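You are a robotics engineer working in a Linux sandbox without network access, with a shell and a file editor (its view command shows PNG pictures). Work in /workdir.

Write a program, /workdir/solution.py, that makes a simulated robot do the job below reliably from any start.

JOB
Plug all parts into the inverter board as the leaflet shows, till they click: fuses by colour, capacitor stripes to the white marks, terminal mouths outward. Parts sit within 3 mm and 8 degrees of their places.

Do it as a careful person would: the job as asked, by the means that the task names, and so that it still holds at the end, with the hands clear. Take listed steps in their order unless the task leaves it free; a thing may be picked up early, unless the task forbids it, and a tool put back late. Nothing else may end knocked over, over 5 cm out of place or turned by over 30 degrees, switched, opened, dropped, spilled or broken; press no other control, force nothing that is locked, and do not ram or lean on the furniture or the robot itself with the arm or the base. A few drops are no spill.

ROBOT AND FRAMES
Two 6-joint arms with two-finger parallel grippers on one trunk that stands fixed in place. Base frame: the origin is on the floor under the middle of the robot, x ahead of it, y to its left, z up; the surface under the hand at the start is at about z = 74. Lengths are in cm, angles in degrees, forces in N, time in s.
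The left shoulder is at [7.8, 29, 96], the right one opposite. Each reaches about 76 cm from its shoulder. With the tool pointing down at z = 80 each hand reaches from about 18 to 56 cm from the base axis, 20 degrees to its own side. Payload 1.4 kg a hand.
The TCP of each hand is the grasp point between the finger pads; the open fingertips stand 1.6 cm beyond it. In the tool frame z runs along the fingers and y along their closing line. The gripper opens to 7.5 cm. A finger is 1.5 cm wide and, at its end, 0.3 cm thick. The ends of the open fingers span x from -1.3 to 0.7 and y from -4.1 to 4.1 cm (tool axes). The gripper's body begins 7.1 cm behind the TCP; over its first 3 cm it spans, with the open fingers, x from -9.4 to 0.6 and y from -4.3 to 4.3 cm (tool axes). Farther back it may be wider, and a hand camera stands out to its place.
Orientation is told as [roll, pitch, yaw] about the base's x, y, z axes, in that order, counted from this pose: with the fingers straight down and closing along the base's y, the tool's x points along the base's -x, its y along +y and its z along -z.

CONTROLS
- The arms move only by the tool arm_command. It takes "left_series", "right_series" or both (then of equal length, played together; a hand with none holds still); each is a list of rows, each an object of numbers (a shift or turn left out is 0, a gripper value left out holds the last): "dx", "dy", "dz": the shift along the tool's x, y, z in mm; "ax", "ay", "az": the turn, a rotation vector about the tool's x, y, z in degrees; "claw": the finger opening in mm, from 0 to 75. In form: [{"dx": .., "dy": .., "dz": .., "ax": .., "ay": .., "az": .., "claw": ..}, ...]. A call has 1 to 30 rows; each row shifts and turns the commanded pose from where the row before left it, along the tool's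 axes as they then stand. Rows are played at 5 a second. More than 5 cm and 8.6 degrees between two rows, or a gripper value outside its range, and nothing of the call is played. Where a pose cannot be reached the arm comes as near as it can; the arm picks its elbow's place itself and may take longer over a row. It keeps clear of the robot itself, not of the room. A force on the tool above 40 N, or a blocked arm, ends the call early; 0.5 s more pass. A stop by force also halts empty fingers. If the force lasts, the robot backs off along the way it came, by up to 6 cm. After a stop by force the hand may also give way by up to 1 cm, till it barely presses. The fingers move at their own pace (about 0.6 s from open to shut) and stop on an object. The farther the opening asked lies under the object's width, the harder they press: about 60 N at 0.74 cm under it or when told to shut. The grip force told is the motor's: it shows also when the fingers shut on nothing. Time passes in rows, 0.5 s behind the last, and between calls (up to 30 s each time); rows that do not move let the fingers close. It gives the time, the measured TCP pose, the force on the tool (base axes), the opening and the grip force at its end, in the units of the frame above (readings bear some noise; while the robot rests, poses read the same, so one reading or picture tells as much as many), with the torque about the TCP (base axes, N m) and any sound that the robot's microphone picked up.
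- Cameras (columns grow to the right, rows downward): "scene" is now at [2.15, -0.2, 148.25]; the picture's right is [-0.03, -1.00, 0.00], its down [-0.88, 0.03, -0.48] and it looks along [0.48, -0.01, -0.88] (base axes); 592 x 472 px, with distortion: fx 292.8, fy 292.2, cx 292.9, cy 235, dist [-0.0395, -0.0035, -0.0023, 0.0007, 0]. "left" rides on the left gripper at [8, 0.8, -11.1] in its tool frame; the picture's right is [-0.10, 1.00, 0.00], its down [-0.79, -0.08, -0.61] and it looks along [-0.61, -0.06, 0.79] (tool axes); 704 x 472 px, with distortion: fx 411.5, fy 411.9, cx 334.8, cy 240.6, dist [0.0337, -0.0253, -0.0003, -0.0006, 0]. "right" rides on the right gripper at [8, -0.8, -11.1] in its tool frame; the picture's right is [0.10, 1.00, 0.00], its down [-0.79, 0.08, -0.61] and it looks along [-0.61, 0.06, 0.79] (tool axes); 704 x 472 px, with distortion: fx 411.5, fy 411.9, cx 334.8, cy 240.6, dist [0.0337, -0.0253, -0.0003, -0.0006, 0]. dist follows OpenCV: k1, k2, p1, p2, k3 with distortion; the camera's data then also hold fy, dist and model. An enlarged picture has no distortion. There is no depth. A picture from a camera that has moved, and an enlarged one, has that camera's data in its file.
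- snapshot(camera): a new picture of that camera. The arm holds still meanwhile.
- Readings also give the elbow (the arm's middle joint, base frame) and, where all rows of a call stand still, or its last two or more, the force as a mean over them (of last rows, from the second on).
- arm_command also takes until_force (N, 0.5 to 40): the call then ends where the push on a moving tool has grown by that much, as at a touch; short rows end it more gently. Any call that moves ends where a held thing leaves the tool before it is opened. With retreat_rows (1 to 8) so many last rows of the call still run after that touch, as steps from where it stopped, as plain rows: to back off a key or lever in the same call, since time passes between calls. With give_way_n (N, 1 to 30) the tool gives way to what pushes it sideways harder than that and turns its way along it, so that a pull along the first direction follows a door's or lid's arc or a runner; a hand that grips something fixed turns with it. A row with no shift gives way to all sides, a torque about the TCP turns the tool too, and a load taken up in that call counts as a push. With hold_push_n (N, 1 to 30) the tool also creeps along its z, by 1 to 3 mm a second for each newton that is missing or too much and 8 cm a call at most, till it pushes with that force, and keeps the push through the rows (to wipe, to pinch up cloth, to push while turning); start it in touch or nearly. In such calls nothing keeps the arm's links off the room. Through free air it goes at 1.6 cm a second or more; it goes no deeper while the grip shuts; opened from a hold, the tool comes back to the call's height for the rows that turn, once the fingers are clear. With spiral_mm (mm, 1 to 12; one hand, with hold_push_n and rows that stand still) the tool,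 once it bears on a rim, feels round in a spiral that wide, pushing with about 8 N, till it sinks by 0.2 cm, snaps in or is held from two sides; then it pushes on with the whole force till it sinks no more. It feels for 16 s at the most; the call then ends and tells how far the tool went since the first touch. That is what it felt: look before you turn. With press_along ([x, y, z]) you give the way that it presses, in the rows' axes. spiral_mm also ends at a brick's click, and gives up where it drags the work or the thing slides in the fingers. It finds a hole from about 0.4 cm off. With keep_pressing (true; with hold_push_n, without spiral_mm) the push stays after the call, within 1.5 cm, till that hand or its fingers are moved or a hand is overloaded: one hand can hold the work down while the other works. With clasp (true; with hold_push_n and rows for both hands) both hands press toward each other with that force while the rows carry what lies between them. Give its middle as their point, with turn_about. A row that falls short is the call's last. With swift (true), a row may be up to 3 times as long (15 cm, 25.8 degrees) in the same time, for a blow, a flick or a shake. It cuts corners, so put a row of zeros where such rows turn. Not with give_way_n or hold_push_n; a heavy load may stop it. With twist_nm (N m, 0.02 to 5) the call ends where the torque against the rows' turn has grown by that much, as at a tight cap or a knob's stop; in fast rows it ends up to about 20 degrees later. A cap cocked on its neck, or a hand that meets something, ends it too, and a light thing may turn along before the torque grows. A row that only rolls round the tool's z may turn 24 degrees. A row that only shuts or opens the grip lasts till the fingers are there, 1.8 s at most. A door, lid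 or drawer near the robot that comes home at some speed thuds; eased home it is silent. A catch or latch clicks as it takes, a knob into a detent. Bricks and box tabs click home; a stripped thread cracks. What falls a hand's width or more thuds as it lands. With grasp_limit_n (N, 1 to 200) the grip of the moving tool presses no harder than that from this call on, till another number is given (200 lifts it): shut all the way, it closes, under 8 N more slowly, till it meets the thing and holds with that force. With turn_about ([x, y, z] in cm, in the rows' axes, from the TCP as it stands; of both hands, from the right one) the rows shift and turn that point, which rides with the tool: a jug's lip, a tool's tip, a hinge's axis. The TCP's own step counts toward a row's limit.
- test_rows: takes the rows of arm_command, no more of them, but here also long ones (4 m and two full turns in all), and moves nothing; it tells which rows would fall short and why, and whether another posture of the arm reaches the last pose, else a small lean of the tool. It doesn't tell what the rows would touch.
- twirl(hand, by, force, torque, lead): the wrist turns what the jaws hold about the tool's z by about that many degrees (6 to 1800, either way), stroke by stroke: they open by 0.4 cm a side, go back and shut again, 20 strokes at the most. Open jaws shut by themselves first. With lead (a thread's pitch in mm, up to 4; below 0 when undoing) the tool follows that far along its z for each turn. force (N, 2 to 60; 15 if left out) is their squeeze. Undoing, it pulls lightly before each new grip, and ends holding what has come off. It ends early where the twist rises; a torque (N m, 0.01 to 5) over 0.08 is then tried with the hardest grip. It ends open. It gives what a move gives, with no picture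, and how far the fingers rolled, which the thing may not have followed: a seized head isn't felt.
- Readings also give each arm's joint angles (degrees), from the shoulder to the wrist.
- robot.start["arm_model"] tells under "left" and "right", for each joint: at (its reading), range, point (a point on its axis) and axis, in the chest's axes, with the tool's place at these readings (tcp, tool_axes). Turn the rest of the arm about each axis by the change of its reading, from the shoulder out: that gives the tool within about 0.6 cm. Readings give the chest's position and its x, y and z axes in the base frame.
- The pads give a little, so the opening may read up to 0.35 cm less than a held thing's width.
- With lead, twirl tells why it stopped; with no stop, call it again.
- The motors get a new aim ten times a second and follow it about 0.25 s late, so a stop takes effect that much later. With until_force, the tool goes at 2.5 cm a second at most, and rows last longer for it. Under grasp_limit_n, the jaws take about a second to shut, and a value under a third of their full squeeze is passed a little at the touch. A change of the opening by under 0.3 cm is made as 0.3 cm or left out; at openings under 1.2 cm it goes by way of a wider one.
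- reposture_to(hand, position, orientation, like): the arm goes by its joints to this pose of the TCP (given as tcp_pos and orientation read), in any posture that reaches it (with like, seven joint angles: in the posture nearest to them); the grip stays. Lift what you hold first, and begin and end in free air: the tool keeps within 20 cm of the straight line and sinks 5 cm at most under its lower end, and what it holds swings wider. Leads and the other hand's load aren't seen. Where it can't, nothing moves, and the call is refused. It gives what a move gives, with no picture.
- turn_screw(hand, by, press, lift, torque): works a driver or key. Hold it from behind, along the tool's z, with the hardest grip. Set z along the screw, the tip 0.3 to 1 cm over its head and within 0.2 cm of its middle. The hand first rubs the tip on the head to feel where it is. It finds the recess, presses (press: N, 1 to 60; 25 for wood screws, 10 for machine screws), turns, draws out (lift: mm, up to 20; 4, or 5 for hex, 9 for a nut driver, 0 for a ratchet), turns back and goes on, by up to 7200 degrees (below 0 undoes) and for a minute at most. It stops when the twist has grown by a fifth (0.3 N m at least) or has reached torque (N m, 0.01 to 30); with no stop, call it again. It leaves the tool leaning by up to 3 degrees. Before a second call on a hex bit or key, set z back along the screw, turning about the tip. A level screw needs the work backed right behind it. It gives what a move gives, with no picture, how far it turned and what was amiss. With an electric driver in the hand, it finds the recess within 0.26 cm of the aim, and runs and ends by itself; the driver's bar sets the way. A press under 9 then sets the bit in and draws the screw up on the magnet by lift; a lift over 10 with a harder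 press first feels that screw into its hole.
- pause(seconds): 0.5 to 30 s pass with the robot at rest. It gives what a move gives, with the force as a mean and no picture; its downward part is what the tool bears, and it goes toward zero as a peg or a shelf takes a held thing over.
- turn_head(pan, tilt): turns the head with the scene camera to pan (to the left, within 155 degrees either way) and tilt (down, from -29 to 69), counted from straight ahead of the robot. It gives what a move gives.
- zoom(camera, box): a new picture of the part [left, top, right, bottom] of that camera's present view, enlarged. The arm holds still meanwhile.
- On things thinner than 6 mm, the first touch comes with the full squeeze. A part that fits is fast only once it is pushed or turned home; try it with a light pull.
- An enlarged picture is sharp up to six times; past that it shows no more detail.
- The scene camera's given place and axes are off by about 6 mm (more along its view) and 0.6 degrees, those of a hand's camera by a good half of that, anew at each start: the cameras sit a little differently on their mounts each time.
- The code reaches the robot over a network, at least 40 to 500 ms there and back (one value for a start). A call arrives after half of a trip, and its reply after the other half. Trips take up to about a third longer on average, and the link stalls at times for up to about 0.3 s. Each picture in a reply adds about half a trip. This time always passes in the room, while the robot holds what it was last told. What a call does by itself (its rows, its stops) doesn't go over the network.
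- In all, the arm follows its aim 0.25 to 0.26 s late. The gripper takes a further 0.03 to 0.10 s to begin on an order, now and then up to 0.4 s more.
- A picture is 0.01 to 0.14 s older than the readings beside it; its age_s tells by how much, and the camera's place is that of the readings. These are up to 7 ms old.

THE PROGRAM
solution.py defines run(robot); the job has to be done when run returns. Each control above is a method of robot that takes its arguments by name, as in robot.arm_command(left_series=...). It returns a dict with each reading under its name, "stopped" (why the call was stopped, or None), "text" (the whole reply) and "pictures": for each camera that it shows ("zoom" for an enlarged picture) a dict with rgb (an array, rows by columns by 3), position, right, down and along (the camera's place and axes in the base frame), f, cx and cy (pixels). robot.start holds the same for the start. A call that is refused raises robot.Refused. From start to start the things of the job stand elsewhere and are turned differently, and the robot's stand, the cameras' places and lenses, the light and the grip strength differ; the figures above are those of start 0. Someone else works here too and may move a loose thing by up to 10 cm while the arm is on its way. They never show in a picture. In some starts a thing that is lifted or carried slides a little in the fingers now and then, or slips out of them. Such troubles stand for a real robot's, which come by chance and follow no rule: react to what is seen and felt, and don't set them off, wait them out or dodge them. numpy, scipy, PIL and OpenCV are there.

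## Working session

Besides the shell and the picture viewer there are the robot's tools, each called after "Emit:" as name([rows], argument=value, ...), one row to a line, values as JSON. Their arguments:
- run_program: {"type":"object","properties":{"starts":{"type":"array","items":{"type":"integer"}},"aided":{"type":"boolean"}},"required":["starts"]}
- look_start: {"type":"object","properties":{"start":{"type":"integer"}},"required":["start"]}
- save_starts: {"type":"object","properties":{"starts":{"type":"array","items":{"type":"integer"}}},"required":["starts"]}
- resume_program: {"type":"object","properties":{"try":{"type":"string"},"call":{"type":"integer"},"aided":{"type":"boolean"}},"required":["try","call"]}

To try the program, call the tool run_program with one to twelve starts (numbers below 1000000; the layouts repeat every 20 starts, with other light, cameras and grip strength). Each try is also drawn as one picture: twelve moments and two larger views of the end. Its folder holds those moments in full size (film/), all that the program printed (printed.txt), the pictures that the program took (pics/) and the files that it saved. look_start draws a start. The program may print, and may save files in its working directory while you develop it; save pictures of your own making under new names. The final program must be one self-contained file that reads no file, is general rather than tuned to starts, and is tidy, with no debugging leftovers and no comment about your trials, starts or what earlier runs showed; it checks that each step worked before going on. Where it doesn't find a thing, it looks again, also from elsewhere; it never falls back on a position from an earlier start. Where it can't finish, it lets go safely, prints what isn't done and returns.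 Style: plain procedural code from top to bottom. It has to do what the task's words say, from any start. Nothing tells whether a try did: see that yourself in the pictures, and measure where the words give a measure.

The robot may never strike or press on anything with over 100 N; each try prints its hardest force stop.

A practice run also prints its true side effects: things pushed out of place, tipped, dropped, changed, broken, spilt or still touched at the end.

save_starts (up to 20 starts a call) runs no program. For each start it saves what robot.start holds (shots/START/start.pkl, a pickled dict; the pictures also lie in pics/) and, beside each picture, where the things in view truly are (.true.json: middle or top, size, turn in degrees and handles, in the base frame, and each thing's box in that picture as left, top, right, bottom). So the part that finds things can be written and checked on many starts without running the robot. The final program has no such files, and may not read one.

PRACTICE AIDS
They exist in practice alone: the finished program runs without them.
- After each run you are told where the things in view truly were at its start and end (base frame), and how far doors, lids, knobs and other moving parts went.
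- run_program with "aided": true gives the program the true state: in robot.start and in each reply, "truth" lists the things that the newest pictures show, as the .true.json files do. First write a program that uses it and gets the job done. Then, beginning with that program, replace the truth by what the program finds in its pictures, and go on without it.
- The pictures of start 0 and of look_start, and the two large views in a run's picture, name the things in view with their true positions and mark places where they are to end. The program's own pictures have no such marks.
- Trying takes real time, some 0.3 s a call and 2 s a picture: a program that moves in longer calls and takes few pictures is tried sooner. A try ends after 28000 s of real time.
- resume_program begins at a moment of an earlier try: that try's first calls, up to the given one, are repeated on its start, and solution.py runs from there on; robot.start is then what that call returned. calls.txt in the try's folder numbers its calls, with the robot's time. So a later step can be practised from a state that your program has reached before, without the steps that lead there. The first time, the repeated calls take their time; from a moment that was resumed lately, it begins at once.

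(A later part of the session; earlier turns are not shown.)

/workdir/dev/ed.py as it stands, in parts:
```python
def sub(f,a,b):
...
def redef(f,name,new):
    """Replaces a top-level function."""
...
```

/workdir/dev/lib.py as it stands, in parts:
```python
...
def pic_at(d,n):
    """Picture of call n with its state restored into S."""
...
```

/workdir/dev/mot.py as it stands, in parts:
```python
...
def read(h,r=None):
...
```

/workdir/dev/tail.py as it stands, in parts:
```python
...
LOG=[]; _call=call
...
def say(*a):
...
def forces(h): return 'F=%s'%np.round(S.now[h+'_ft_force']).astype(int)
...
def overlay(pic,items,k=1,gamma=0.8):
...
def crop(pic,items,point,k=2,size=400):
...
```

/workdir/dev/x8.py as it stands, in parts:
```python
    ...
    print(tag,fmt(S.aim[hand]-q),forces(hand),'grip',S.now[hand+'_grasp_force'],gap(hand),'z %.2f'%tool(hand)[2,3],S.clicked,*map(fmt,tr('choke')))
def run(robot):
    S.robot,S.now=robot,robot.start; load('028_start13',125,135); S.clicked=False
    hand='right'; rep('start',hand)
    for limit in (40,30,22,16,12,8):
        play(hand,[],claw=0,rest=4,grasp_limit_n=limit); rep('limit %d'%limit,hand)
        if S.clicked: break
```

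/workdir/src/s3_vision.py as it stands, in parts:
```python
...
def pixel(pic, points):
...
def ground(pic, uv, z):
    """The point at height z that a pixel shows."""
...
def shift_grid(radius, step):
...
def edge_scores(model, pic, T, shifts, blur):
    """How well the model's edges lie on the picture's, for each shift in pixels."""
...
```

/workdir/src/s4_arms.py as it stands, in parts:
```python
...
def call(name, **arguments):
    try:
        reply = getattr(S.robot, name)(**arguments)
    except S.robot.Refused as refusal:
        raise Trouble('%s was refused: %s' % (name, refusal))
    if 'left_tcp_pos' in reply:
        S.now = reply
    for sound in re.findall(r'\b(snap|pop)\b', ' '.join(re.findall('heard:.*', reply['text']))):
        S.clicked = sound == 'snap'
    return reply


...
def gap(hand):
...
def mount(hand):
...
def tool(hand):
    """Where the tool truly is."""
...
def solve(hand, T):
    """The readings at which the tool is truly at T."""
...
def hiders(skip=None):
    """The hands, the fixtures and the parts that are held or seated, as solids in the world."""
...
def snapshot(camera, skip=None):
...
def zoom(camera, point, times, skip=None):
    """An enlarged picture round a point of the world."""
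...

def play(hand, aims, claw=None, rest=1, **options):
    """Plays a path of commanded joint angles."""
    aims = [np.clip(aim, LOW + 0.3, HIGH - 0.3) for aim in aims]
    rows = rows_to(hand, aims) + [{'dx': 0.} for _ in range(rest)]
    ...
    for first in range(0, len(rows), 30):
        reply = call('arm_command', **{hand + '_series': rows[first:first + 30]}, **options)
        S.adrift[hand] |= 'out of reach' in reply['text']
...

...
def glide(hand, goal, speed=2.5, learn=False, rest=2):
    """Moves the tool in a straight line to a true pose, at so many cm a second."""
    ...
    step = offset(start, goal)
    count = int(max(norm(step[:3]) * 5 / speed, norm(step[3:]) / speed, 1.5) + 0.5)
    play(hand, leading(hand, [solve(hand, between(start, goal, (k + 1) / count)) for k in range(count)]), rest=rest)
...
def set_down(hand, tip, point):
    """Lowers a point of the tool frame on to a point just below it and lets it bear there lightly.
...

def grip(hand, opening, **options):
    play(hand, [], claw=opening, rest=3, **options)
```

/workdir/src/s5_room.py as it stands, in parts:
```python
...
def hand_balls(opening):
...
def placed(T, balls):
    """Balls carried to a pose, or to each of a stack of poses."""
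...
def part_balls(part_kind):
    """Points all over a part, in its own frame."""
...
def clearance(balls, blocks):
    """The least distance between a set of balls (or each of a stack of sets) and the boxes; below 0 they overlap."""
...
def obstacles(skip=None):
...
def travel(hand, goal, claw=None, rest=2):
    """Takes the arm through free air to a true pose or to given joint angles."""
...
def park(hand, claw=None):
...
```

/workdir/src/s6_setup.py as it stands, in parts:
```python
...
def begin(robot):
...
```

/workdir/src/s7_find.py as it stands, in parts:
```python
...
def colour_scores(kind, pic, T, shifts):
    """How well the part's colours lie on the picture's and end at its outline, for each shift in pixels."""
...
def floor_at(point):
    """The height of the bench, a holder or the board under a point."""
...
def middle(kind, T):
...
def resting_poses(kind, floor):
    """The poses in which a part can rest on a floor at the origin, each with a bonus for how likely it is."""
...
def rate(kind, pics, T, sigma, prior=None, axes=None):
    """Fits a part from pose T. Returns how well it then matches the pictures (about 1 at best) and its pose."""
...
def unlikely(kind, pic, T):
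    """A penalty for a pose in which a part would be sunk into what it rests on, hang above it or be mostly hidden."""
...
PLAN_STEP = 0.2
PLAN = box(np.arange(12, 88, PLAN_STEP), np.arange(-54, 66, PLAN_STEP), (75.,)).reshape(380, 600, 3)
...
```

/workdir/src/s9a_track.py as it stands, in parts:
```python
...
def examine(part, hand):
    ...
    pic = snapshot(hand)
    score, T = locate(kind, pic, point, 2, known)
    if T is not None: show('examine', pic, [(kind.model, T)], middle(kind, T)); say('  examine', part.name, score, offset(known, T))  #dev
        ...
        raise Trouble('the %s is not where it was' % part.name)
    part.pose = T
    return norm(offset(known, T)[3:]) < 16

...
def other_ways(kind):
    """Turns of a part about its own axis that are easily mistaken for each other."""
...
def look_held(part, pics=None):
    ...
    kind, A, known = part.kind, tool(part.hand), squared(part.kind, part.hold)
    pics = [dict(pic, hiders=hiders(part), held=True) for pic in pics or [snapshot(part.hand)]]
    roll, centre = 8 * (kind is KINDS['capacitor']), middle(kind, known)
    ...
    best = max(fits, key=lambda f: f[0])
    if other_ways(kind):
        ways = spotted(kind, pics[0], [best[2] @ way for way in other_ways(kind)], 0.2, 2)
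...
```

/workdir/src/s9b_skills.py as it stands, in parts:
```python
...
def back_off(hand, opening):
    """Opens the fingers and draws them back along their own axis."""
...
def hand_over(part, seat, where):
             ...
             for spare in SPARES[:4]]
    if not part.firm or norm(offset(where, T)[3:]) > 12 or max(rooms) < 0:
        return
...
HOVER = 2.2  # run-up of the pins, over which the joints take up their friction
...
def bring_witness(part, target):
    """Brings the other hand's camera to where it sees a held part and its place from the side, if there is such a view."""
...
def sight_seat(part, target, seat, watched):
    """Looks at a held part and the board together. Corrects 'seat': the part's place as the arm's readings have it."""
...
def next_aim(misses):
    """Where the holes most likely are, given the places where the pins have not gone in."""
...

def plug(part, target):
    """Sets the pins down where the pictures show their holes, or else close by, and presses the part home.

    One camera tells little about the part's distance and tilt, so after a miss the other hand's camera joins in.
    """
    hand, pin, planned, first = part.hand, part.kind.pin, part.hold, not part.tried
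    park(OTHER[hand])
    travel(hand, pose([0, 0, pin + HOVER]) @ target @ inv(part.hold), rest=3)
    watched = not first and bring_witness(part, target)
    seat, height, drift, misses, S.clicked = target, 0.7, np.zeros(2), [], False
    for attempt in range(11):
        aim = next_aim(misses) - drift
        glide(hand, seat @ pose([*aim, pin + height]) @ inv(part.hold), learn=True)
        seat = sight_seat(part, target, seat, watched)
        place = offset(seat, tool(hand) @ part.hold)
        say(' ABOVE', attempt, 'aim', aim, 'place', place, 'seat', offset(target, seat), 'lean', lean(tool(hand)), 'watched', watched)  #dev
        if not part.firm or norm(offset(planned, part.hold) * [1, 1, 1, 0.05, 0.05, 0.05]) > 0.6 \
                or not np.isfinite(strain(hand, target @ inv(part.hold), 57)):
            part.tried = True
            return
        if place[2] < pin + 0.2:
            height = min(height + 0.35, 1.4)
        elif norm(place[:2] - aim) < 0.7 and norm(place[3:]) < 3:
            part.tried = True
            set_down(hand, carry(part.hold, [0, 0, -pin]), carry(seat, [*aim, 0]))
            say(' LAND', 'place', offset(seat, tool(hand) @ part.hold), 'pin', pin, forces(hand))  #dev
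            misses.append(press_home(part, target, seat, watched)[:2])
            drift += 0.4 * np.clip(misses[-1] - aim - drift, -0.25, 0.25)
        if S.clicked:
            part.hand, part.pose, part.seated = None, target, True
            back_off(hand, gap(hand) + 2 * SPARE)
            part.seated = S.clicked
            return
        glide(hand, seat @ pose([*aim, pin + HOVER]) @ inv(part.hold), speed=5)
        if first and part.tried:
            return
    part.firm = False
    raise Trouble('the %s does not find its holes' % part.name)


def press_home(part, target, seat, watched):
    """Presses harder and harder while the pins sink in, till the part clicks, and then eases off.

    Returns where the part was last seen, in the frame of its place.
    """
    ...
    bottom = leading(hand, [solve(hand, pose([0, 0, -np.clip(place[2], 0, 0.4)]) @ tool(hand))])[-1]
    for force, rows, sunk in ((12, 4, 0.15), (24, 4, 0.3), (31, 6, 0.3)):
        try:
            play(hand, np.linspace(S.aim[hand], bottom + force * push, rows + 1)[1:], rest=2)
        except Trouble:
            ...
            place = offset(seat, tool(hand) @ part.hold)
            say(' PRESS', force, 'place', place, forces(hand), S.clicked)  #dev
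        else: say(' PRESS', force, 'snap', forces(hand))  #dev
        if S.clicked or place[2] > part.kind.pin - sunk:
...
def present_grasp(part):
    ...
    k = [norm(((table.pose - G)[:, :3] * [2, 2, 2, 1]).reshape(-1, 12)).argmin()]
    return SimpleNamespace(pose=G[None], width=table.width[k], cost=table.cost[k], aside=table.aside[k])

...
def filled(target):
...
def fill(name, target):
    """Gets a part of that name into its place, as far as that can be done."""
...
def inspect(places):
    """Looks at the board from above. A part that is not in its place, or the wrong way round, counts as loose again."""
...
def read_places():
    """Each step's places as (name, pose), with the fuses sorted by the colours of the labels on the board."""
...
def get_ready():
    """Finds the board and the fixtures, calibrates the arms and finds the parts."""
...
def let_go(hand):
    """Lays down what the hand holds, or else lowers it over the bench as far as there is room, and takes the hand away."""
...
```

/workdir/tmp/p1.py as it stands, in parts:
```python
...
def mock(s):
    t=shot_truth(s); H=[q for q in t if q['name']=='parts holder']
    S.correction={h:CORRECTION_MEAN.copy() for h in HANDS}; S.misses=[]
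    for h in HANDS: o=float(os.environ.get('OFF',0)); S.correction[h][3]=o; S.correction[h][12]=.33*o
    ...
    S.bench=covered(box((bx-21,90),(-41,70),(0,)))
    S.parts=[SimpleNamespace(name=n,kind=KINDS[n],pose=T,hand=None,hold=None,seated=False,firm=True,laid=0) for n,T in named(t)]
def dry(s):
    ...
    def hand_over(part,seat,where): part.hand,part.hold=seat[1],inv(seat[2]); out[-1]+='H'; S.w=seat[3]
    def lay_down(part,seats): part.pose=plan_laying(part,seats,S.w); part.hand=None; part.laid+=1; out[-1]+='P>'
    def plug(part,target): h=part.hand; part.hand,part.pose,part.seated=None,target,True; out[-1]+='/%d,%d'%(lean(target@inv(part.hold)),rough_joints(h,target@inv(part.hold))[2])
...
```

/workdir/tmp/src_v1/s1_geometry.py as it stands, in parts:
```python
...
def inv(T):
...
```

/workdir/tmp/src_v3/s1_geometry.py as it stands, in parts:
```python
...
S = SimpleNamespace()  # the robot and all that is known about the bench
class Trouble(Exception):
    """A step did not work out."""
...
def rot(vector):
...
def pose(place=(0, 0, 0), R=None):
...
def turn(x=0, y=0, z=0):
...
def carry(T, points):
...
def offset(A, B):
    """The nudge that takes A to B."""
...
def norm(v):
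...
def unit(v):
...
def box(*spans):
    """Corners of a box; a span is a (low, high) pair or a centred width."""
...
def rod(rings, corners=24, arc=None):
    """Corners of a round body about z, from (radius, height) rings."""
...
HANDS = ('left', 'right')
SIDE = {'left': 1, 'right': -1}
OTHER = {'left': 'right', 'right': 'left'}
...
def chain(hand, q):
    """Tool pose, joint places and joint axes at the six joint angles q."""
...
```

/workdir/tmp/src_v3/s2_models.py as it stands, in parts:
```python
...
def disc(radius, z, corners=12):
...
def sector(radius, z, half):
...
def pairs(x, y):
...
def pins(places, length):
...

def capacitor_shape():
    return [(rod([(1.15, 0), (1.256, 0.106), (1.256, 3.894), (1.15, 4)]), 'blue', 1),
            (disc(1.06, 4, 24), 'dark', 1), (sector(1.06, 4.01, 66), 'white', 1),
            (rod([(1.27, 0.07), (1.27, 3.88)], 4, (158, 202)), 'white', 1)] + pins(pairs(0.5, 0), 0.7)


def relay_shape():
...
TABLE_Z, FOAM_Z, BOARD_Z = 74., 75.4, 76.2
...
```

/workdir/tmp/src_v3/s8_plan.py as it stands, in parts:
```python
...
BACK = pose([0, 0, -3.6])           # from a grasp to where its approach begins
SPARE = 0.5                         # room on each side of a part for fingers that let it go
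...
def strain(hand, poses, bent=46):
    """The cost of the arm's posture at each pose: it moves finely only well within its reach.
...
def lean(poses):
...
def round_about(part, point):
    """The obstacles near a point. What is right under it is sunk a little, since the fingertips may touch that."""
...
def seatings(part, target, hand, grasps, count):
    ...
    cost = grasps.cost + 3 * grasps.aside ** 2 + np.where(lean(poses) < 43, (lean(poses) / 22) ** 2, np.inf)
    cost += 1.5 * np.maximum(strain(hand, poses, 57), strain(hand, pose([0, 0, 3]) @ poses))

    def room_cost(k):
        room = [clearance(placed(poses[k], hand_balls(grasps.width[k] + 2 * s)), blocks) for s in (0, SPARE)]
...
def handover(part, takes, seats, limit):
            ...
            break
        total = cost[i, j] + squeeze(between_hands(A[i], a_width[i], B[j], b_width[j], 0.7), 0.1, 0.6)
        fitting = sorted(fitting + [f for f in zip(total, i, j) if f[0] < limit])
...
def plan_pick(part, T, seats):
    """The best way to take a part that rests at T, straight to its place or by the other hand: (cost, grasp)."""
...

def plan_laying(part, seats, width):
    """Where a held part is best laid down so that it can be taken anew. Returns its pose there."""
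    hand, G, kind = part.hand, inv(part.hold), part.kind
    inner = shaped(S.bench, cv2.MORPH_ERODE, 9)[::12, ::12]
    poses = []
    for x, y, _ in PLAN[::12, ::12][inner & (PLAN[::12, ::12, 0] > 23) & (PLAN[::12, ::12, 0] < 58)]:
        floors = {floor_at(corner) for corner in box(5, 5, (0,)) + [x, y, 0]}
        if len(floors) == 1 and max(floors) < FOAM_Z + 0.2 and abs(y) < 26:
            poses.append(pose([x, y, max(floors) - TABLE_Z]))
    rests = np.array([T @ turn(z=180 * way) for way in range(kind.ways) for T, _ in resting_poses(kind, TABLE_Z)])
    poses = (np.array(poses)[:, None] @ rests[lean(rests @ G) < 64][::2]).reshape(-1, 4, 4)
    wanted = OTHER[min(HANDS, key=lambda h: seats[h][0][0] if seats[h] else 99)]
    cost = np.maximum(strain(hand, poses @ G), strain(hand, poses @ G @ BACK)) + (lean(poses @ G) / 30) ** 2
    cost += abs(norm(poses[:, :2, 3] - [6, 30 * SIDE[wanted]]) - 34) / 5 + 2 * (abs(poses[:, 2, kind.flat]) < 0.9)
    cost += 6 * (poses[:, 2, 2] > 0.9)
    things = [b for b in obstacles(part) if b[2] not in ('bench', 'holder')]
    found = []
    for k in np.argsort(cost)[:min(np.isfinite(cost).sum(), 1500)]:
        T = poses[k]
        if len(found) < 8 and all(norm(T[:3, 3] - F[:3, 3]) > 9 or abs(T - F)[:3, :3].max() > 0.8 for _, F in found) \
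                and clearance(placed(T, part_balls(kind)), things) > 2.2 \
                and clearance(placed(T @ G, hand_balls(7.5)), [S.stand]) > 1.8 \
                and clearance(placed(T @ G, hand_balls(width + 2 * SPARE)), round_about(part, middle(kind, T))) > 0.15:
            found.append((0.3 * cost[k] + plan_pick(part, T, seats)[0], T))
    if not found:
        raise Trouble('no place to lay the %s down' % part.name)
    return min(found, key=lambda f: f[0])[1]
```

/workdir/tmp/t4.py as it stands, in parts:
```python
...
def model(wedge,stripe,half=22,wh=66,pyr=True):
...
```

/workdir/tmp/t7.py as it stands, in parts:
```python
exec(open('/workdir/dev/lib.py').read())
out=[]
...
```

View /workdir/tmp/m.png

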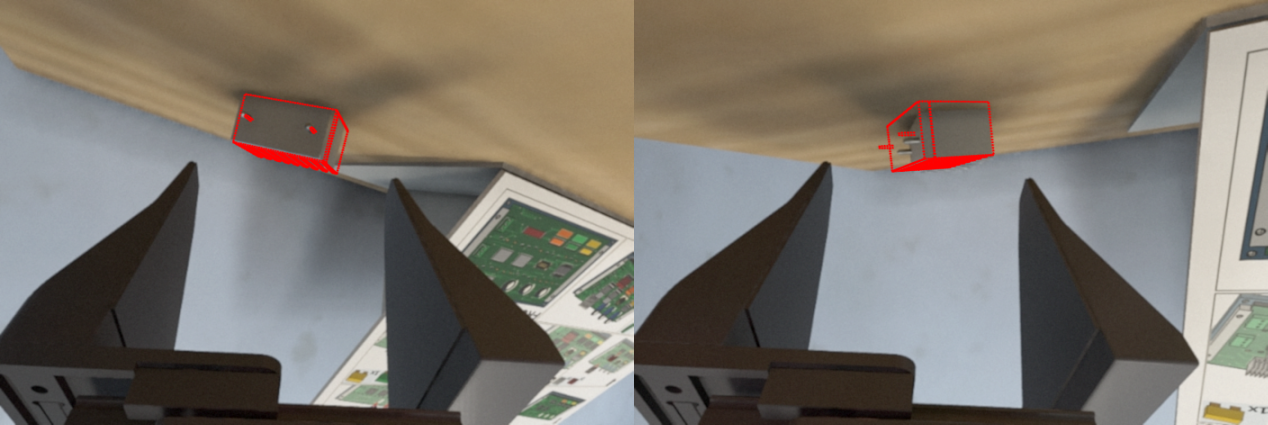

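```bash
cd /workdir && cp -r src tmp/src_v4 && cat src/s6_setup.py && cat dev/ed.py && cat > tmp/e1.py <<'E'
import sys; sys.path.insert(0,'/workdir/dev')
from ed import *
# grip limit
sub('s4','def play(hand, aims, claw=None, rest=1, **options):\n    """Plays a path of commanded joint angles."""',
 'def play(hand, aims, claw=None, rest=1, hardest_grip=200):\n    """Plays a path of commanded joint angles."""')
sub('s4',"reply = call('arm_command', **{hand + '_series': rows[first:first + 30]}, **options)","reply = call('arm_command', grasp_limit_n=hardest_grip, **{hand + '_series': rows[first:first + 30]})")
sub('s4',"def grip(hand, opening, **options):\n    play(hand, [], claw=opening, rest=3, **options)","def grip(hand, opening):\n    play(hand, [], claw=opening, rest=3)")
sub('s4',"        S.clicked = sound == 'snap'\n","        S.clicked = sound == 'snap'\n        S.popped |= sound == 'pop'\n")
sub('s4',"count = int(max(norm(step[:3]) * 5 / speed, norm(step[3:]) / speed, 1.5) + 0.5)",
 "swing = abs(solve(hand, goal) - before)[:3].max()\n    count = int(max(norm(step[:3]) * 5 / speed, norm(step[3:]) / speed, swing * 1.8 / speed, 1.5) + 0.5)")
sub('s9b','''    """Presses harder and harder while the pins sink in, till the part clicks, and then eases off.

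    Returns where''','''    """Presses harder and harder while the pins sink in, till the part clicks, and then eases off.

    A lighter grip lets a part that sits askew in the fingers right itself. Returns where''')
sub('s9b',"for force, rows, sunk in ((12, 4, 0.15), (24, 4, 0.3), (31, 6, 0.3)):","for force, hardest_grip, sunk in ((12, 200, 0.15), (24, 200, 0.3), (24, 26, 0.3), (31, 22, 0.3)):")
sub('s9b',"play(hand, np.linspace(S.aim[hand], bottom + force * push, rows + 1)[1:], rest=2)","play(hand, np.linspace(S.aim[hand], bottom + force * push, 5)[1:], rest=2, hardest_grip=hardest_grip)")
sub('s9b',"say(' PRESS', force, 'place'","say(' PRESS', force + (hardest_grip < 99), 'place'")
sub('s9b',"say(' PRESS', force, 'snap'","say(' PRESS', force + (hardest_grip < 99), 'snap'")
redef('s9b','plug','''def plug(part, target):
    """Sets the pins down where the pictures show their holes, or else close by, and presses the part home.

    One camera tells little about the part's distance and tilt, so after a miss the other hand's camera joins in.
    """
    hand, pin, planned, first = part.hand, part.kind.pin, part.hold, not part.tried

    def held_as_planned():
        return part.firm and norm(offset(planned, part.hold) * [1, 1, 1, 0.05, 0.05, 0.05]) < 0.6 \\
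            and np.isfinite(strain(hand, target @ inv(part.hold), 57))

    park(OTHER[hand])
    travel(hand, pose([0, 0, pin + HOVER]) @ target @ inv(part.hold), rest=3)
    watched = not first and bring_witness(part, target)
    seat, height, drift, misses, S.clicked = target, 0.7, np.zeros(2), [], False
    for attempt in range(9):
        aim = next_aim(misses) - drift
        glide(hand, seat @ pose([*aim, pin + height]) @ inv(part.hold), learn=True)
        seat = sight_seat(part, target, seat, watched)
        place = offset(seat, tool(hand) @ part.hold)
        say(' ABOVE', attempt, 'aim', aim, 'place', place, 'seat', offset(target, seat), 'lean', lean(tool(hand)), 'watched', watched)  #dev
        if place[2] < pin + 0.2:
            height = min(height + 0.35, 1.4)
        elif held_as_planned() and norm(place[:2] - aim) < 0.7 and norm(place[3:]) < 3:
            part.tried = True
            set_down(hand, carry(part.hold, [0, 0, -pin]), carry(seat, [*aim, 0]))
            say(' LAND', 'place', offset(seat, tool(hand) @ part.hold), 'pin', pin, forces(hand))  #dev
            misses.append(press_home(part, target, seat, watched)[:2])
            drift += 0.4 * np.clip(misses[-1] - aim - drift, -0.25, 0.25)
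        if S.clicked:
            part.hand, part.pose, part.seated = None, target, True
            back_off(hand, gap(hand) + 2 * SPARE)
            part.seated = S.clicked
            return
        if first and part.tried or not held_as_planned():
            part.tried = True
            return glide(hand, pose([0, 0, HOVER]) @ tool(hand), speed=5)
        glide(hand, seat @ pose([*aim, pin + HOVER]) @ inv(part.hold), speed=5)
    part.firm = False
    raise Trouble('the %s does not find its holes' % part.name)
''')
# spin
sub('s9a',"""    pics = [dict(pic, hiders=hiders(part), held=True) for pic in pics or [snapshot(part.hand)]]""","""    fresh_view = pics is None or len(pics) > 1
    pics = [dict(pic, hiders=hiders(part), held=True) for pic in pics or [snapshot(part.hand)]]""")
sub('s9a',"    if other_ways(kind):","    if fresh_view and other_ways(kind):")
sub('s2',"""(disc(1.06, 4, 24), 'dark', 1), (sector(1.06, 4.01, 66), 'white', 1),
            (rod([(1.27, 0.07), (1.27, 3.88)], 4, (158, 202)), 'white', 1)]""","""(disc(1.06, 4, 24), 'dark', 1), (np.vstack([sector(1.06, 4.025, 66)[::1], [-0.5, 0, 4.025]]), 'white', 2.5),
            (rod([(1.27, 0.07), (1.27, 3.88)], 4, (157.3, 202.7)), 'white', 0.5)]""")
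# views and hand-overs
sub('s8',"    cost += 1.5 * np.maximum(strain(hand, poses, 57), strain(hand, pose([0, 0, 3]) @ poses))\n",
"""    cost += 1.5 * np.maximum(strain(hand, poses, 57), strain(hand, pose([0, 0, 3]) @ poses))
    cost += (np.maximum(0.72 - unit((poses @ mount(hand))[:, :3, 3] - target[:3, 3])[:, 2], 0) / 0.16) ** 2  # flat views
""")
sub('s8',"b_width[j], 0.7), 0.1, 0.6)","b_width[j], 0.7), 0.1, 0.6, 0.27)")
sub('s9b',"or max(rooms) < 0:","or max(rooms) < 0.2:")
sub('s9b',"return SimpleNamespace(pose=G[None], width=table.width[k], cost","return SimpleNamespace(pose=G[None], width=np.array([gap(part.hand) + 0.08]), cost")
# inspection
redef('s9b','inspect','''def inspect():
    """Looks at the board from above. A part that is not in its place, or the wrong way round, counts as loose again."""
    for hand in HANDS:
        park(hand)
    pic = zoom('scene', S.board[:3, 3], 4.5)
    for part in S.parts:
        if part.seated:
            kind, view, turned = part.kind, dict(pic, hiders=hiders(part)), part.pose @ turn(z=180)
            right, wrong = (rate(kind, [view], T, [0.15, 0.15, 0.1, 1, 1, 2])[0] for T in (part.pose, turned))
            if right < 0.55 or wrong > right + 0.04: say('  inspect', part.name, right, wrong)  #dev
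            if wrong > max(right + 0.12, 0.5):
                part.seated, part.pose = False, turned
            elif right < (0.43 if S.popped else 0.25):
                part.seated, part.pose = False, None
    cv2.imwrite('o%04d_inspect.jpg' % len(LOG), overlay(pic, [(p.kind.model, p.pose) for p in S.parts if p.seated][-3:], 2))  #dev
''')
redef('s9b','run','''def run(robot):
    begin(robot)
    try:
        get_ready()
        due = []
        for step in read_places():
            due += [SimpleNamespace(name=name, target=target, tries=3) for name, target in step]
            while any(place.tries and not filled(place.target) for place in due):
                for place in due:
                    if place.tries and not filled(place.target):
                        place.tries -= 1
                        fill(place.name, place.target)
                with suppress(Trouble):
                    inspect()
    except Trouble as trouble:
        print('Giving up:', trouble)
    for hand in HANDS:
        let_go(hand)
    left = [part.name for part in S.parts if not part.seated]
    print('Not plugged in: ' + ', '.join(left) if left else 'All parts are plugged in.')
''')
E
python3 tmp/e1.py; sed -n '/^def rod/,/^def /p' src/s1_geometry.py src/s2_models.py
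```

```text
# ---------------------------------------------------------------- getting to know the bench

def begin(robot):
    S.robot, S.now = robot, robot.start
    S.correction = {hand: CORRECTION_MEAN.copy() for hand in HANDS}
    S.mount = {hand: inv(read_tool(hand)) @ given_pose(robot.start['pictures'][hand]) for hand in HANDS}
    S.aim = {hand: joints(hand) for hand in HANDS}
    S.way = {hand: np.zeros(6) for hand in HANDS}
    S.lag = {hand: np.array([[0.4, 1.1, 0.8, 0.55, 0.7, 0.55], [0.4, 1.5, 1.1, 0.6, 0.7, 0.55]]) for hand in HANDS}
    S.trail = {hand: np.zeros(6) for hand in HANDS}
    S.adrift = {hand: True for hand in HANDS}
    S.sightings = {hand: [] for hand in HANDS}
    S.finger_sightings = {hand: [] for hand in HANDS}
    S.lens = {hand: dict(robot.start['pictures'][hand]) for hand in HANDS}
    S.scene_fix, S.balance = np.eye(4), {}
    S.stand = block(np.eye(4), *STAND, name='stand')
    S.fixtures = [UNKNOWN, S.stand]
    S.parts = [SimpleNamespace(name=name, kind=KINDS[name], pose=None, hand=None, hold=None, firm=False, seated=False,
                               laid=0, tried=False) for name, _ in itertools.chain(*STEPS)]
    S.misses, S.refuted, S.clicked = [], [], False


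def find_board():
    """Finds the board in the scene picture, lays the world frame on it and corrects the scene camera."""
    whole = snapshot('scene')
    r, g, b = np.moveaxis(whole['rgb'].astype(np.float32), -1, 0)
    green = cv2.morphologyEx(((g > 1.35 * r) & (g > 1.1 * b)).astype(np.uint8), cv2.MORPH_CLOSE, np.ones((5, 5)))
    _, _, stats, middles = cv2.connectedComponentsWithStats(green)
    for k in np.argsort(-stats[1:, 4])[:3] + 1:
        middle = ground(whole, middles[k], BOARD_Z)
        pic = zoom('scene', middle, 3.6)
        guesses = [pose(middle, rot([0, 0, yaw])) for yaw in range(-180, 180, 3)]
        T, _, quality = search(BOARD, pic, guesses, 40, [2, 2, 2, 1, 1, 4], keep=3)
        if quality > 0.45:
            S.board = pose([T[0, 3], T[1, 3], BOARD_Z], rot([0, 0, np.degrees(np.arctan2(T[1, 0], T[0, 0]))]))
            S.scene_fix = S.board @ inv(T) @ S.scene_fix
            snapshot('scene')
            return
    raise Trouble('the board is not in sight')


def find_stand():
    """Places the robot's stand in the world frame by its front edge."""
    edge = build([(box(STAND[0], 70, print_at(STAND[2][1])), None, 1)], 0.5)
    edge.edges = edge.edges[edge.edges[:, 0] > STAND[0][1] - 0.1]
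    T, _, quality = fit(edge, [dict(S.lens['scene'], hiders=[])], np.eye(4), [1, 0.01, 0.01, 0.01, 0.01, 1],
                        reaches=(6, 5, 4, 3, 2, 1.5))
    say('  stand', offset(np.eye(4), T), quality)  #dev
    if quality > 0.35:
        S.stand = block(T, *STAND, name='stand')


def sight_board(pic, q):
    """Notes for the arm's calibration where a picture, taken at joints q, shows the board. Returns whether it does."""
    hand = pic['camera']
    camera = tool_at(hand, q) @ mount(hand)
    pic = dict(pic, pose=camera, hiders=moved(pic['hiders'], camera @ inv(pic['pose'])))
    guesses = [camera @ turn(z=a) @ inv(camera) @ S.board for a in range(-9, 10, 3)]
    T, information, quality = search(BOARD, pic, guesses, 90, [2, 2, 2, 4, 4, 4], keep=3)
    say('  sighted', hand, quality, offset(S.board, T))  #dev
    if quality > 0.42:
        S.sightings[hand].append((q, inv(camera) @ T, weigh(information, 0.05, 0.08)))
        calibrate(hand)
    return quality > 0.42


def sight_fingers(pic):
    hand, T = pic['camera'], tool(pic['camera'])
    model, pic = finger_model(gap(hand)), dict(pic, hiders=[])
    T, information, quality = search(model, pic, [T], 28, [0.4] * 3 + [0.3] * 3)
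    if quality > 0.3:
        S.finger_sightings[hand].append((None, inv(pic['pose']) @ T, weigh(information, 0.04, 0.25)))


def viewpoints(hand, point, distances):
    """Postures in which the hand's camera looks at the place round a point."""
    rng, views = np.random.default_rng(1), []
    blocks, balls = obstacles(), hand_balls(7.5)
    for _ in range(4000):
        R = rot([*rng.uniform(-38, 38, 2), 0]) @ rot([0, 0, rng.uniform(-180, 180)]) @ DOWN
        aim = carry(mount(hand), np.array([0, -0.2, 1]) * rng.uniform(*distances))
        T = pose(point + rng.uniform(-1, 1, 3) * [3, 6, 0] - R @ aim, R)
        q = rough_joints(hand, T)
        if slack(q) > 6 and clearance(placed(T, balls), blocks) > 3.5:
            views.append(q)
    return np.array(views)


def board_views(hand):
    """Postures, as unlike each other as may be, from which the hand's camera sees the board."""
    views = viewpoints(hand, carry(S.board, [0, -1, 0]), (19, 27))
    scale = np.array([2, 1.5, 1, 1, 1.3, 0.5])
    chosen = [views[norm((views - [30, 30, 85, 60, 90, 0]) * scale).argmin()]]
    while len(chosen) < 7:
        chosen.append(views[norm((views[:, None] - chosen) * scale).min(1).argmax()])
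    return chosen[:1] + sorted(chosen[1:], key=lambda q: q[5])


def calibrate_arm(hand):
    pics, unclear = [], []
    for n, q in enumerate(board_views(hand)):
        with suppress(Trouble):
            travel(hand, q, claw=(7.5, 2, 4.5)[n % 3], rest=3)
        pic = snapshot(hand, BOARD)
        if n < 3:
            sight_fingers(pic)
        unclear = [look for look in [(pic, settled_joints(hand))] + unclear if not sight_board(*look)]
        pics.append(dress(pic, hand, None))
    if len(S.sightings[hand]) < 4:
        raise Trouble('the %s camera does not find the board' % hand)
    balance(pics)
    park(hand)
def sub(f,a,b):
    f='/workdir/src/'+f; import glob; f=glob.glob(f+'*')[0]
    s=open(f).read(); assert s.count(a)==1,(f,a,s.count(a)); open(f,'w').write(s.replace(a,b))
def redef(f,name,new):
    """Replaces a top-level function."""
    import glob,re; f=glob.glob('/workdir/src/'+f+'*')[0]; s=open(f).read()
    m=re.search(r'^def %s\(.*?(?=\n\n\n|\Z)'%name,s,re.S|re.M); assert m,name
    tail='\n' if m.end()==len(s) else ''
    open(f,'w').write(s[:m.start()]+new.strip('\n')+tail+s[m.end():])
def rod(rings, corners=24, arc=None):
    """Corners of a round body about z, from (radius, height) rings."""
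    a = np.radians(np.arange(corners) * 360 / corners if arc is None else np.linspace(*arc, corners))
    return np.vstack([np.c_[r * np.cos(a), r * np.sin(a), np.full(corners, z)] for r, z in rings])


def planes(points):
```

```bash
cd /workdir && cat > tmp/e2.py <<'E'
import sys; sys.path.insert(0,'/workdir/dev')
from ed import *
redef('s2','capacitor_shape','''def capacitor_shape():
    mark = np.vstack([rod([(1.06, 4.015)], 9, (114, 246)), [0, 0, 4.015], [-0.5, 0, 4.025]])
    return [(rod([(1.15, 0), (1.256, 0.106), (1.256, 3.894), (1.15, 4)]), 'blue', 1), (disc(1.06, 4, 24), 'dark', 1),
            (mark, 'white', 2.5), (rod([(1.27, 0.07), (1.27, 3.88)], 4, (157.3, 202.7)), 'white', 0.5)
            ] + pins(pairs(0.5, 0), 0.7)
''')
sub('s6',"laid=0, tried=False)","laid=0, doubted=0, tried=False)")
sub('s6',"S.misses, S.refuted, S.clicked = [], [], False","S.misses, S.refuted, S.clicked, S.popped = [], [], False, False")
redef('s7','locate','''def leaning_poses(kind, T):
    """Poses like T in which a part leans with one end on something."""
    centre = middle(kind, T)
    for axis, angle in itertools.product(np.argsort(abs(T[2, :3]))[:2], (-28, 28)):
        leaning = pose(centre, rot(angle * T[:3, axis])) @ pose(-centre) @ T
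        corners = carry(leaning, kind.model.corners)
        foot = corners[corners[:, 2].argmin()]
        yield pose([0, 0, floor_at(foot) - foot[2]]) @ leaning, -0.06


def locate(kind, pic, point, radius, known=()):
    """Looks for a resting part round a point, also in known poses (each with a bonus). Returns its match and pose."""
    scale = pic['f'] / norm(pic['pose'][:3, 3] - point)
    step = max(2, round(0.25 * scale))
    shifts, uv = shift_grid(radius * scale, step), pixel(pic, point)

    def slid(T, shift):
        return pose(ground(pic, uv + shift, middle(kind, T)[2]) - middle(kind, T)) @ T

    def best_fits(*guesses):
        found, fits = [], []
        for T, bonus in itertools.chain(*guesses):
            T = slid(T, 0)
            scores = colour_scores(kind, pic, T, shifts)
            if scores.max() > 0.15:
                scores += edge_scores(kind.model, pic, T, shifts, step / 2)
                T = slid(T, shifts[scores.argmax()])
                found.append((scores.max() + bonus - unlikely(kind, pic, T), bonus, T))
        for _, bonus, T in sorted(found, key=lambda f: -f[0])[:5]:
            score, T = rate(kind, [pic], T, [0.6, 0.6, 0.15, 6, 6, 12])
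            fits.append((score + bonus - unlikely(kind, pic, T), T))
        return fits

    floors = {round(floor_at(ground(pic, uv, z) + shift), 1) for z in (75, 77) for shift in box(3, 3, (0,))}
    fits = best_fits(known, *[resting_poses(kind, floor) for floor in floors])
    if known and all(score < 0.8 for score, _ in fits):
        fits += best_fits(*[leaning_poses(kind, T) for _, T in fits])
    return max([(0, None)] + fits, key=lambda f: f[0])
''')
sub('s9a',"score, T = locate(kind, pic, point, 2, known)","score, T = locate(kind, pic, point, 2, [(known, 0.08 + 0.06 * max(part.doubted - 1, 0))])")
sub('s9a',"""    part.pose = T
    return norm(offset(known, T)[3:]) < 16""","""    part.pose, part.doubted = T, (part.doubted + 1) * (norm(offset(known, T)[3:]) > 16)
    return not part.doubted""")
redef('s8','plan_laying','''def plan_laying(part, seats, width):
    """Where a held part is best laid down so that it can be taken anew. Returns its pose there."""
    hand, G, kind = part.hand, inv(part.hold), part.kind
    things = [b for b in obstacles(part) if b[2] != 'bench']
    inside = cv2.distanceTransform(S.bench.astype(np.uint8), cv2.DIST_L2, 5) * PLAN_STEP
    places, free = [], []
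    for (x, y, _), margin in zip(PLAN[::12, ::12].reshape(-1, 3), inside[::12, ::12].ravel()):
        if margin > 4.5 and 23 < x < 58 and abs(y) < 26:
            floors = {floor_at(corner) for corner in box(5, 5, (0,)) + [x, y, 0]}
            if len(floors) == 1 and max(floors) < FOAM_Z + 0.2:
                places.append(pose([x, y, max(floors) - TABLE_Z]))
                free.append(min(margin - 3, clearance(np.array([[x, y, TABLE_Z + 1, 0]]), things)))
    rests = np.array([T @ turn(z=180 * way) for way in range(kind.ways) for T, _ in resting_poses(kind, TABLE_Z)])
    rests = rests[lean(rests @ G) < 64][::2]
    poses = (np.array(places)[:, None] @ rests).reshape(-1, 4, 4)
    wanted = OTHER[min(HANDS, key=lambda h: seats[h][0][0] if seats[h] else 99)]
    cost = np.maximum(strain(hand, poses @ G), strain(hand, poses @ G @ BACK)) + (lean(poses @ G) / 30) ** 2
    cost += abs(norm(poses[:, :2, 3] - [6, 30 * SIDE[wanted]]) - 34) / 5 + 2 * (abs(poses[:, 2, kind.flat]) < 0.9)
    cost += np.outer(6 + 4 * np.maximum(6.5 - np.array(free), 0), rests[:, 2, 2] > 0.9).ravel()  # on its pins it may topple
    found = []
    for k in np.argsort(cost)[:min(np.isfinite(cost).sum(), 1500)]:
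        T = poses[k]
        if len(found) < 8 and all(norm(T[:3, 3] - F[:3, 3]) > 9 or abs(T - F)[:3, :3].max() > 0.8 for _, F in found) \\
                and clearance(placed(T, part_balls(kind)), [b for b in things if b[2] != 'holder']) > 2.2 \\
                and clearance(placed(T @ G, hand_balls(7.5)), [S.stand]) > 1.8 \\
                and clearance(placed(T @ G, hand_balls(width + 2 * SPARE)), round_about(part, middle(kind, T))) > 0.15:
            found.append((0.3 * cost[k] + plan_pick(part, T, seats)[0], T))
    if not found:
        raise Trouble('no place to lay the %s down' % part.name)
    return min(found, key=lambda f: f[0])[1]
''')
E
python3 tmp/e2.py; sed -i 's/looks=0/doubted=0/' dev/lib.py; sed -i 's/firm=True,laid=0)/firm=True,laid=0,doubted=0,tried=False)/' tmp/p1.py
export OMP_NUM_THREADS=1; cat > tmp/t8.py <<'E'
exec(open('/workdir/dev/lib.py').read())
ims=[]
for n in (302,312,314,316,318,320):
    p=pic_at('runs/028_start13',n); part=[q for q in S.parts if q.name=='choke'][0]; k=part.kind
    s,T=locate(k,p,middle(k,part.pose),2,[(part.pose,.08)]); print(n,round(s,2),middle(k,T),T[2,:3])
    ims.append(crop(p,[(k.model,T)],middle(k,T),size=340))
cv2.imwrite('tmp/m.png',np.vstack([np.hstack(ims[:3]),np.hstack(ims[3:6])]))
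E
rm -f tmp/m.png; python3 tmp/t8.py; nproc; for s in "0 1 2 3 4" "5 6 7 8 9" "10 11 12 13 14" "15 16 17 18 19"; do python3 tmp/p1.py $s > tmp/dry_${s// /_}.txt 2>&1 & done; wait; cat tmp/dry_0_1* tmp/dry_5_6* tmp/dry_10_11* tmp/dry_15_16*
```

```text
302 0.53 [ 38.11 -19.98  75.73] [-0.02 -0.05 -1.  ]
312 0.67 [ 37.98 -19.07  77.15] [-0.02 -0.01  1.  ]
314 0.78 [ 38.1  -18.03  75.19] [ 0.01  0.88 -0.48]
316 0.61 [ 38.13 -18.95  75.66] [-0.03  0.44 -0.9 ]
318 0.79 [ 38.09 -17.99  75.2 ] [-0.    0.88 -0.48]
320 0.64 [ 38.01 -19.03  77.16] [-0.01  0.01  1.  ]
1
Traceback (most recent call last):
  File "/workdir/tmp/p1.py", line 43, in <module>
    for s in map(int,sys.argv[1:]): dry(s)
                                    ~~~^^^
  File "/workdir/tmp/p1.py", line 32, in dry
    seats=all_seatings(ps[0],target); out.append(name[:4]+':'); where=[p.pose[:2,3].round() for p in ps]
  File "<string>", line 1618, in all_seatings
  File "<string>", line 1535, in seatings
  File "<string>", line 629, in mount
AttributeError: 'types.SimpleNamespace' object has no attribute 'mount'
Traceback (most recent call last):
  File "/workdir/tmp/p1.py", line 43, in <module>
    for s in map(int,sys.argv[1:]): dry(s)
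                                    ~~~^^^
  File "/workdir/tmp/p1.py", line 32, in dry
    seats=all_seatings(ps[0],target); out.append(name[:4]+':'); where=[p.pose[:2,3].round() for p in ps]
  File "<string>", line 1618, in all_seatings
  File "<string>", line 1535, in seatings
  File "<string>", line 629, in mount
AttributeError: 'types.SimpleNamespace' object has no attribute 'mount'
Traceback (most recent call last):
  File "/workdir/tmp/p1.py", line 43, in <module>
    for s in map(int,sys.argv[1:]): dry(s)
                                    ~~~^^^
  File "/workdir/tmp/p1.py", line 32, in dry
    seats=all_seatings(ps[0],target); out.append(name[:4]+':'); where=[p.pose[:2,3].round() for p in ps]
  File "<string>", line 1618, in all_seatings
  File "<string>", line 1535, in seatings
  File "<string>", line 629, in mount
AttributeError: 'types.SimpleNamespace' object has no attribute 'mount'
Traceback (most recent call last):
  File "/workdir/tmp/p1.py", line 43, in <module>
    for s in map(int,sys.argv[1:]): dry(s)
                                    ~~~^^^
  File "/workdir/tmp/p1.py", line 32, in dry
    seats=all_seatings(ps[0],target); out.append(name[:4]+':'); where=[p.pose[:2,3].round() for p in ps]
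  File "<string>", line 1618, in all_seatings
  File "<string>", line 1535, in seatings
  File "<string>", line 629, in mount
AttributeError: 'types.SimpleNamespace' object has no attribute 'mount'
```

View /workdir/tmp/m.png

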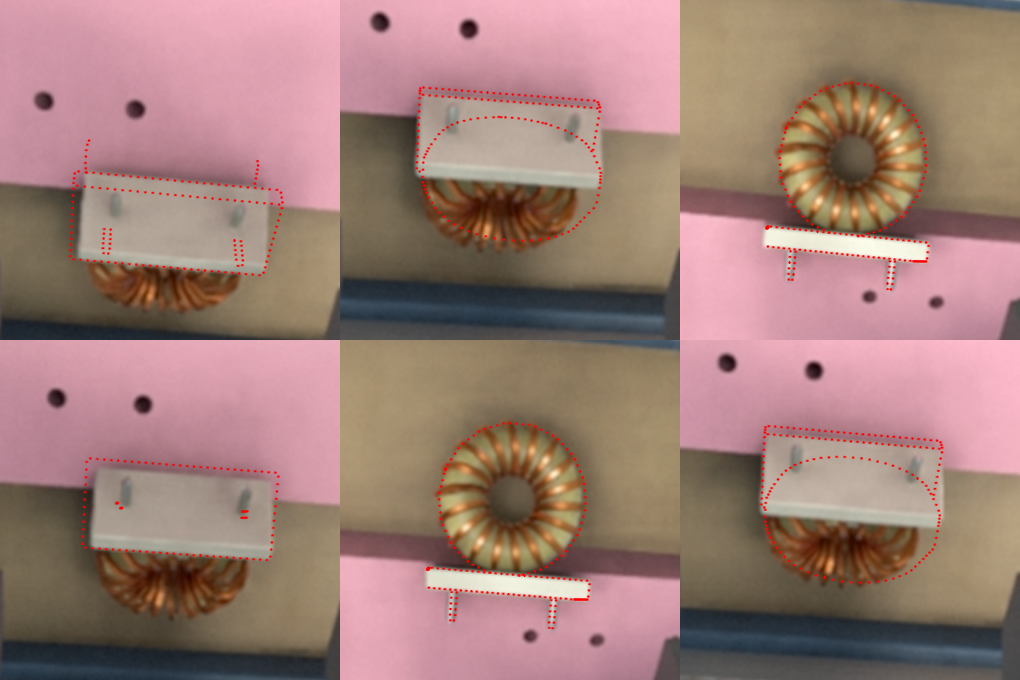

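```bash
cd /workdir && export OMP_NUM_THREADS=1; cat > tmp/t8.py <<'E'
exec(open('/workdir/dev/lib.py').read())
K=None
for n in (314,316,318,320,302):
    p=pic_at('runs/028_start13',n); part=[q for q in S.parts if q.name=='choke'][0]; k=part.kind
    K=part.pose if K is None else K
    s,K=locate(k,p,middle(k,K),2,[(K,.08)]); print(n,round(s,2),middle(k,K),K[2,:3])
E
python3 tmp/t8.py; python3 - <<'E'
s=open('tmp/p1.py').read()
s=s.replace("; S.misses=[]","; S.misses=[]; S.mount={h:pose([8,.8*SIDE[h],-11.1]) for h in HANDS}",1)
open('tmp/p1.py','w').write(s)
E
timeout 560 python3 tmp/p1.py 0 1 2 3 4 5 6 7 8 9 10 11 12 13 14 15 16 17 18 19
```

```text
314 0.78 [ 38.1  -18.03  75.19] [ 0.01  0.88 -0.48]
316 0.85 [ 37.92 -17.79  75.23] [ 0.02  0.84 -0.54]
318 0.94 [ 38.05 -17.96  75.26] [-0.01  0.88 -0.48]
320 0.97 [ 37.97 -17.82  75.3 ] [ 0.01  0.85 -0.53]
302 0.97 [ 37.96 -17.89  75.34] [ 0.01  0.83 -0.56]
0 [42.5 -4.5] 28s chok:l0H/0,58 tran:r42(8)P>r0H/0,72 capa:r0/0,52 capa:l0/0,55 capa:l10H/19,48 heat:r10H/40,55 driv:r20H/30,82 rela:r0/0,70 rela:r20H/30,55 oran:l0/0,60 gree:l3H/10,79 yell:l7P>r0H/10,96 term:r0/0,85 term:l9P>l10H/10,113
1 [42.5  5.5] 23s chok:l18H/19,53 tran:r20H/0,93 capa:l0/0,57 capa:l0/0,65 capa:l24P>r10H/10,82 heat:r20H/30,78 driv:l0H/10,82 rela:r0H/0,64 rela:r0H/10,62 oran:l0/0,90 gree:l3H/19,61 yell:l13H/30,62 term:r0/0,67 term:r0/0,85
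2 [42.5 -9.5] 21s chok:l9H/0,74 tran:l0H/0,56 capa:r10/10,66 capa:l19/19,55 capa:l17H/19,59 heat:r19P>l0H/0,76 driv:r19H/19,47 rela:l19H/0,79 rela:r10P>l0H/0,93 oran:r17H/10,55 gree:l3H/0,82 yell:l0/0,74 term:r0/0,90 term:r0/0,105
3 [42.5  0.5] 19s chok:r0H/0,68 tran:r48(8)P>r0H/0,84 capa:l0/0,56 capa:l0/0,62 capa:r10H/10,74 heat:r19H/30,55 driv:r0/0,82 rela:r0H/10,63 rela:r20H/19,62 oran:l3H/10,78 gree:l3P>r0H/10,97 yell:l0/0,98 term:r0/0,78 term:r0/0,94
4 [37.5 -4.5] 29s chok:l9H/0,76 tran:r0/0,56 capa:l0/0,58 capa:l0/0,72 capa:l14H/10,57 heat:r0H/30,61 driv:r29(11)H/10,67 rela:r0/0,87 rela:r10H/19,61 oran:l17P>l0H/10,102 gree:l0/0,88 yell:l0/0,100 term:l20P>l10H/10,113 term:l18(6)P>l10H/10,125
5 [42.5 -4.5] 12s chok:l9H/0,59 tran:r0H/0,72 capa:r0/0,59 capa:l0/0,55 capa:l30H/19,51 heat:r20P>l0H/0,67 driv:r10H/10,50 rela:l0H/0,73 rela:r10H/30,60 oran:l0/0,60 gree:l3H/10,79 yell:l3H/0,47 term:r0/0,85 term:r0/0,101
6 [47.5 -9.5] 25s chok:l9H/0,54 tran:r0H/19,62 capa:r20/19,71 capa:r20/19,60 capa:l30H/30,61 heat:l42(10)P>l0H/0,65 driv:l11H/10,97 rela:r1P>l0H/0,66 oran:r0/0,78 gree:l33H/10,77 yell:l0/0,56 term:r0/0,70 term:r0P>l10H/10,103
7 [47.5 -4.5] 24s chok:l9H/10,50 tran:r10H/10,63 capa:l10H/19,56 capa:l19/19,51 capa:r0H/19,60 heat:r54(17)P>l0H/10,64 driv:r19H/19,50 rela:r0/0,55 rela:l36(7)P>l0H/0,66 oran:l10/10,56 gree:l3H/10,63 yell:l3H/19,63 term:r0/0,64 term:r0/0,85
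8 [37.5 -4.5] 21s chok:l23(5)P>r0H/0,69 tran:r20H/0,87 capa:l0/0,58 capa:l14H/10,64 capa:l10H/19,65 heat:r20H/30,61 driv:r0(8)H/10,66 rela:r19H/10,62 rela:r20H/19,55 oran:l0/0,75 gree:l0/0,88 yell:l7P>l0H/10,79 term:r0/0,101 term:r10/10,105
9 [42.5 -9.5] 18s chok:l31P>l0H/0,73 capa:r10/10,66 capa:l19/19,55 capa:l10H/19,63 heat:l40H/0,85 driv:l1H/10,111 rela:r9H/30,54 rela:r20P>l0H/0,93 oran:l3H/10,100 gree:l13H/10,92 yell:l0/0,74 term:r0/0,90 term:r0/0,105
10 [42.5  0.5] 11s chok:r10H/10,79 tran:r19/19,49 capa:l0/0,56 capa:l0/0,62 capa:l14H/30,55 heat:l0H/10,63 driv:r0/0,82 rela:l10H/19,85 rela:r20H/19,60 oran:l0/0,77 gree:l0/0,89 yell:l0/0,98 term:r0/0,78 term:r0/0,94
11 [42.5 -9.5] 16s chok:l0P>l0H/0,73 tran:r53(24)P>l0H/0,56 capa:r10/10,66 capa:l19/19,55 capa:l0H/10,60 heat:r0/0,65 driv:l10H/10,111 rela:r10H/30,60 rela:l40(10)H/0,103 oran:r3H/10,55 gree:l0/0,57 yell:l0/0,74 term:r0/0,90 term:l10H/10,117
12 [42.5 -4.5] 13s chok:l0H/0,57 tran:l30P>r0H/0,72 capa:l10/10,48 capa:l0/0,55 capa:l24H/19,49 heat:l10H/10,74 driv:r10(5)H/10,50 rela:l0H/0,73 rela:r10H/30,54 oran:l0/0,60 gree:l0/0,76 yell:l0/0,87 term:r0/0,85 term:r0/0,101
13 [37.5  0.5] 32s chok:l21P>l0H/0,56 tran:r10H/0,98 capa:l0/0,61 capa:l0/0,70 capa:l10H/19,54 heat:r48(14)P>l0H/0,74 driv:r0H/10,84 rela:l0H/10,86 rela:l30P>l0H/0,88 oran:l23(7)P>l10H/10,90 gree:l0/0,101 yell:l0/0,110 term:r10(7)H/19,57 term:l0(9)H/10,118
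14 [47.5 -4.5] 35s chok:l1H/10,50 tran:r19/19,50 capa:l30(5)/30,58 capa:l0H/30,61 capa:l20P>r10H/19,60 heat:r29(6)P>l0H/10,64 driv:r48(10)H/30,65 rela:l10H/10,65 rela:r0P>l0H/0,66 oran:l3H/10,75 gree:l0/0,58 yell:l0/0,72 term:r0/0,64 term:r0P>l10H/10,99
15 [42.5  0.5] 25s chok:l9H/10,55 tran:l40H/19,49 capa:l0/0,56 capa:l0/0,62 capa:l20P>r10H/10,74 heat:l9H/10,63 driv:r0/0,82 rela:r0/0,56 rela:l0H/0,73 oran:r13(8)H/0,76 gree:l7H/10,63 yell:l0/0,98 term:r0/0,78 term:r0/0,94
16 [37.5  5.5] 17s chok:l0H/10,53 tran:r10H/10,112 capa:l0/0,87 capa:l0/0,86 capa:l20P>r10H/10,98 heat:r0/0,53 driv:l10H/10,95 rela:l10H/0,59 rela:r20H/0,66 gree:l0/0,110 yell:l13(7)H/19,58 term:r0/0,85 term:r10/10,89
17 [42.5 -4.5] 15s chok:l0H/0,57 tran:r10/10,53 capa:l10/10,48 capa:l0/0,55 capa:l0/0,62 heat:r9P>l10H/0,67 driv:r0H/10,50 rela:r10H/19,61 rela:r19H/30,55 oran:l0/0,60 gree:l3H/10,79 yell:l0/0,87 term:r0/0,85 term:l0P>l10H/10,113
18 [37.5  0.5] 10s chok:l18H/0,58 tran:l9H/19,65 capa:l0/0,61 capa:l0/0,70 capa:l17H/19,54 heat:l0H/0,74 driv:r10H/10,84 rela:r0H/0,65 rela:r19H/10,62 oran:l0/0,90 gree:l3H/0,62 yell:l3H/10,61 term:r0/0,94 term:r10H/10,58
19 [47.5  0.5] 28s chok:r0H/10,61 tran:r20H/10,74 capa:l19/19,52 capa:l10/10,59 capa:l33P>r10H/19,72 heat:r19H/40,59 driv:l0H/10,80 rela:r0H/19,55 rela:r35(7)P>l0H/10,65 oran:l0/0,60 gree:l33H/19,61 yell:l3P>r0H/10,91 term:r0/0,55 term:r0/0,78
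```

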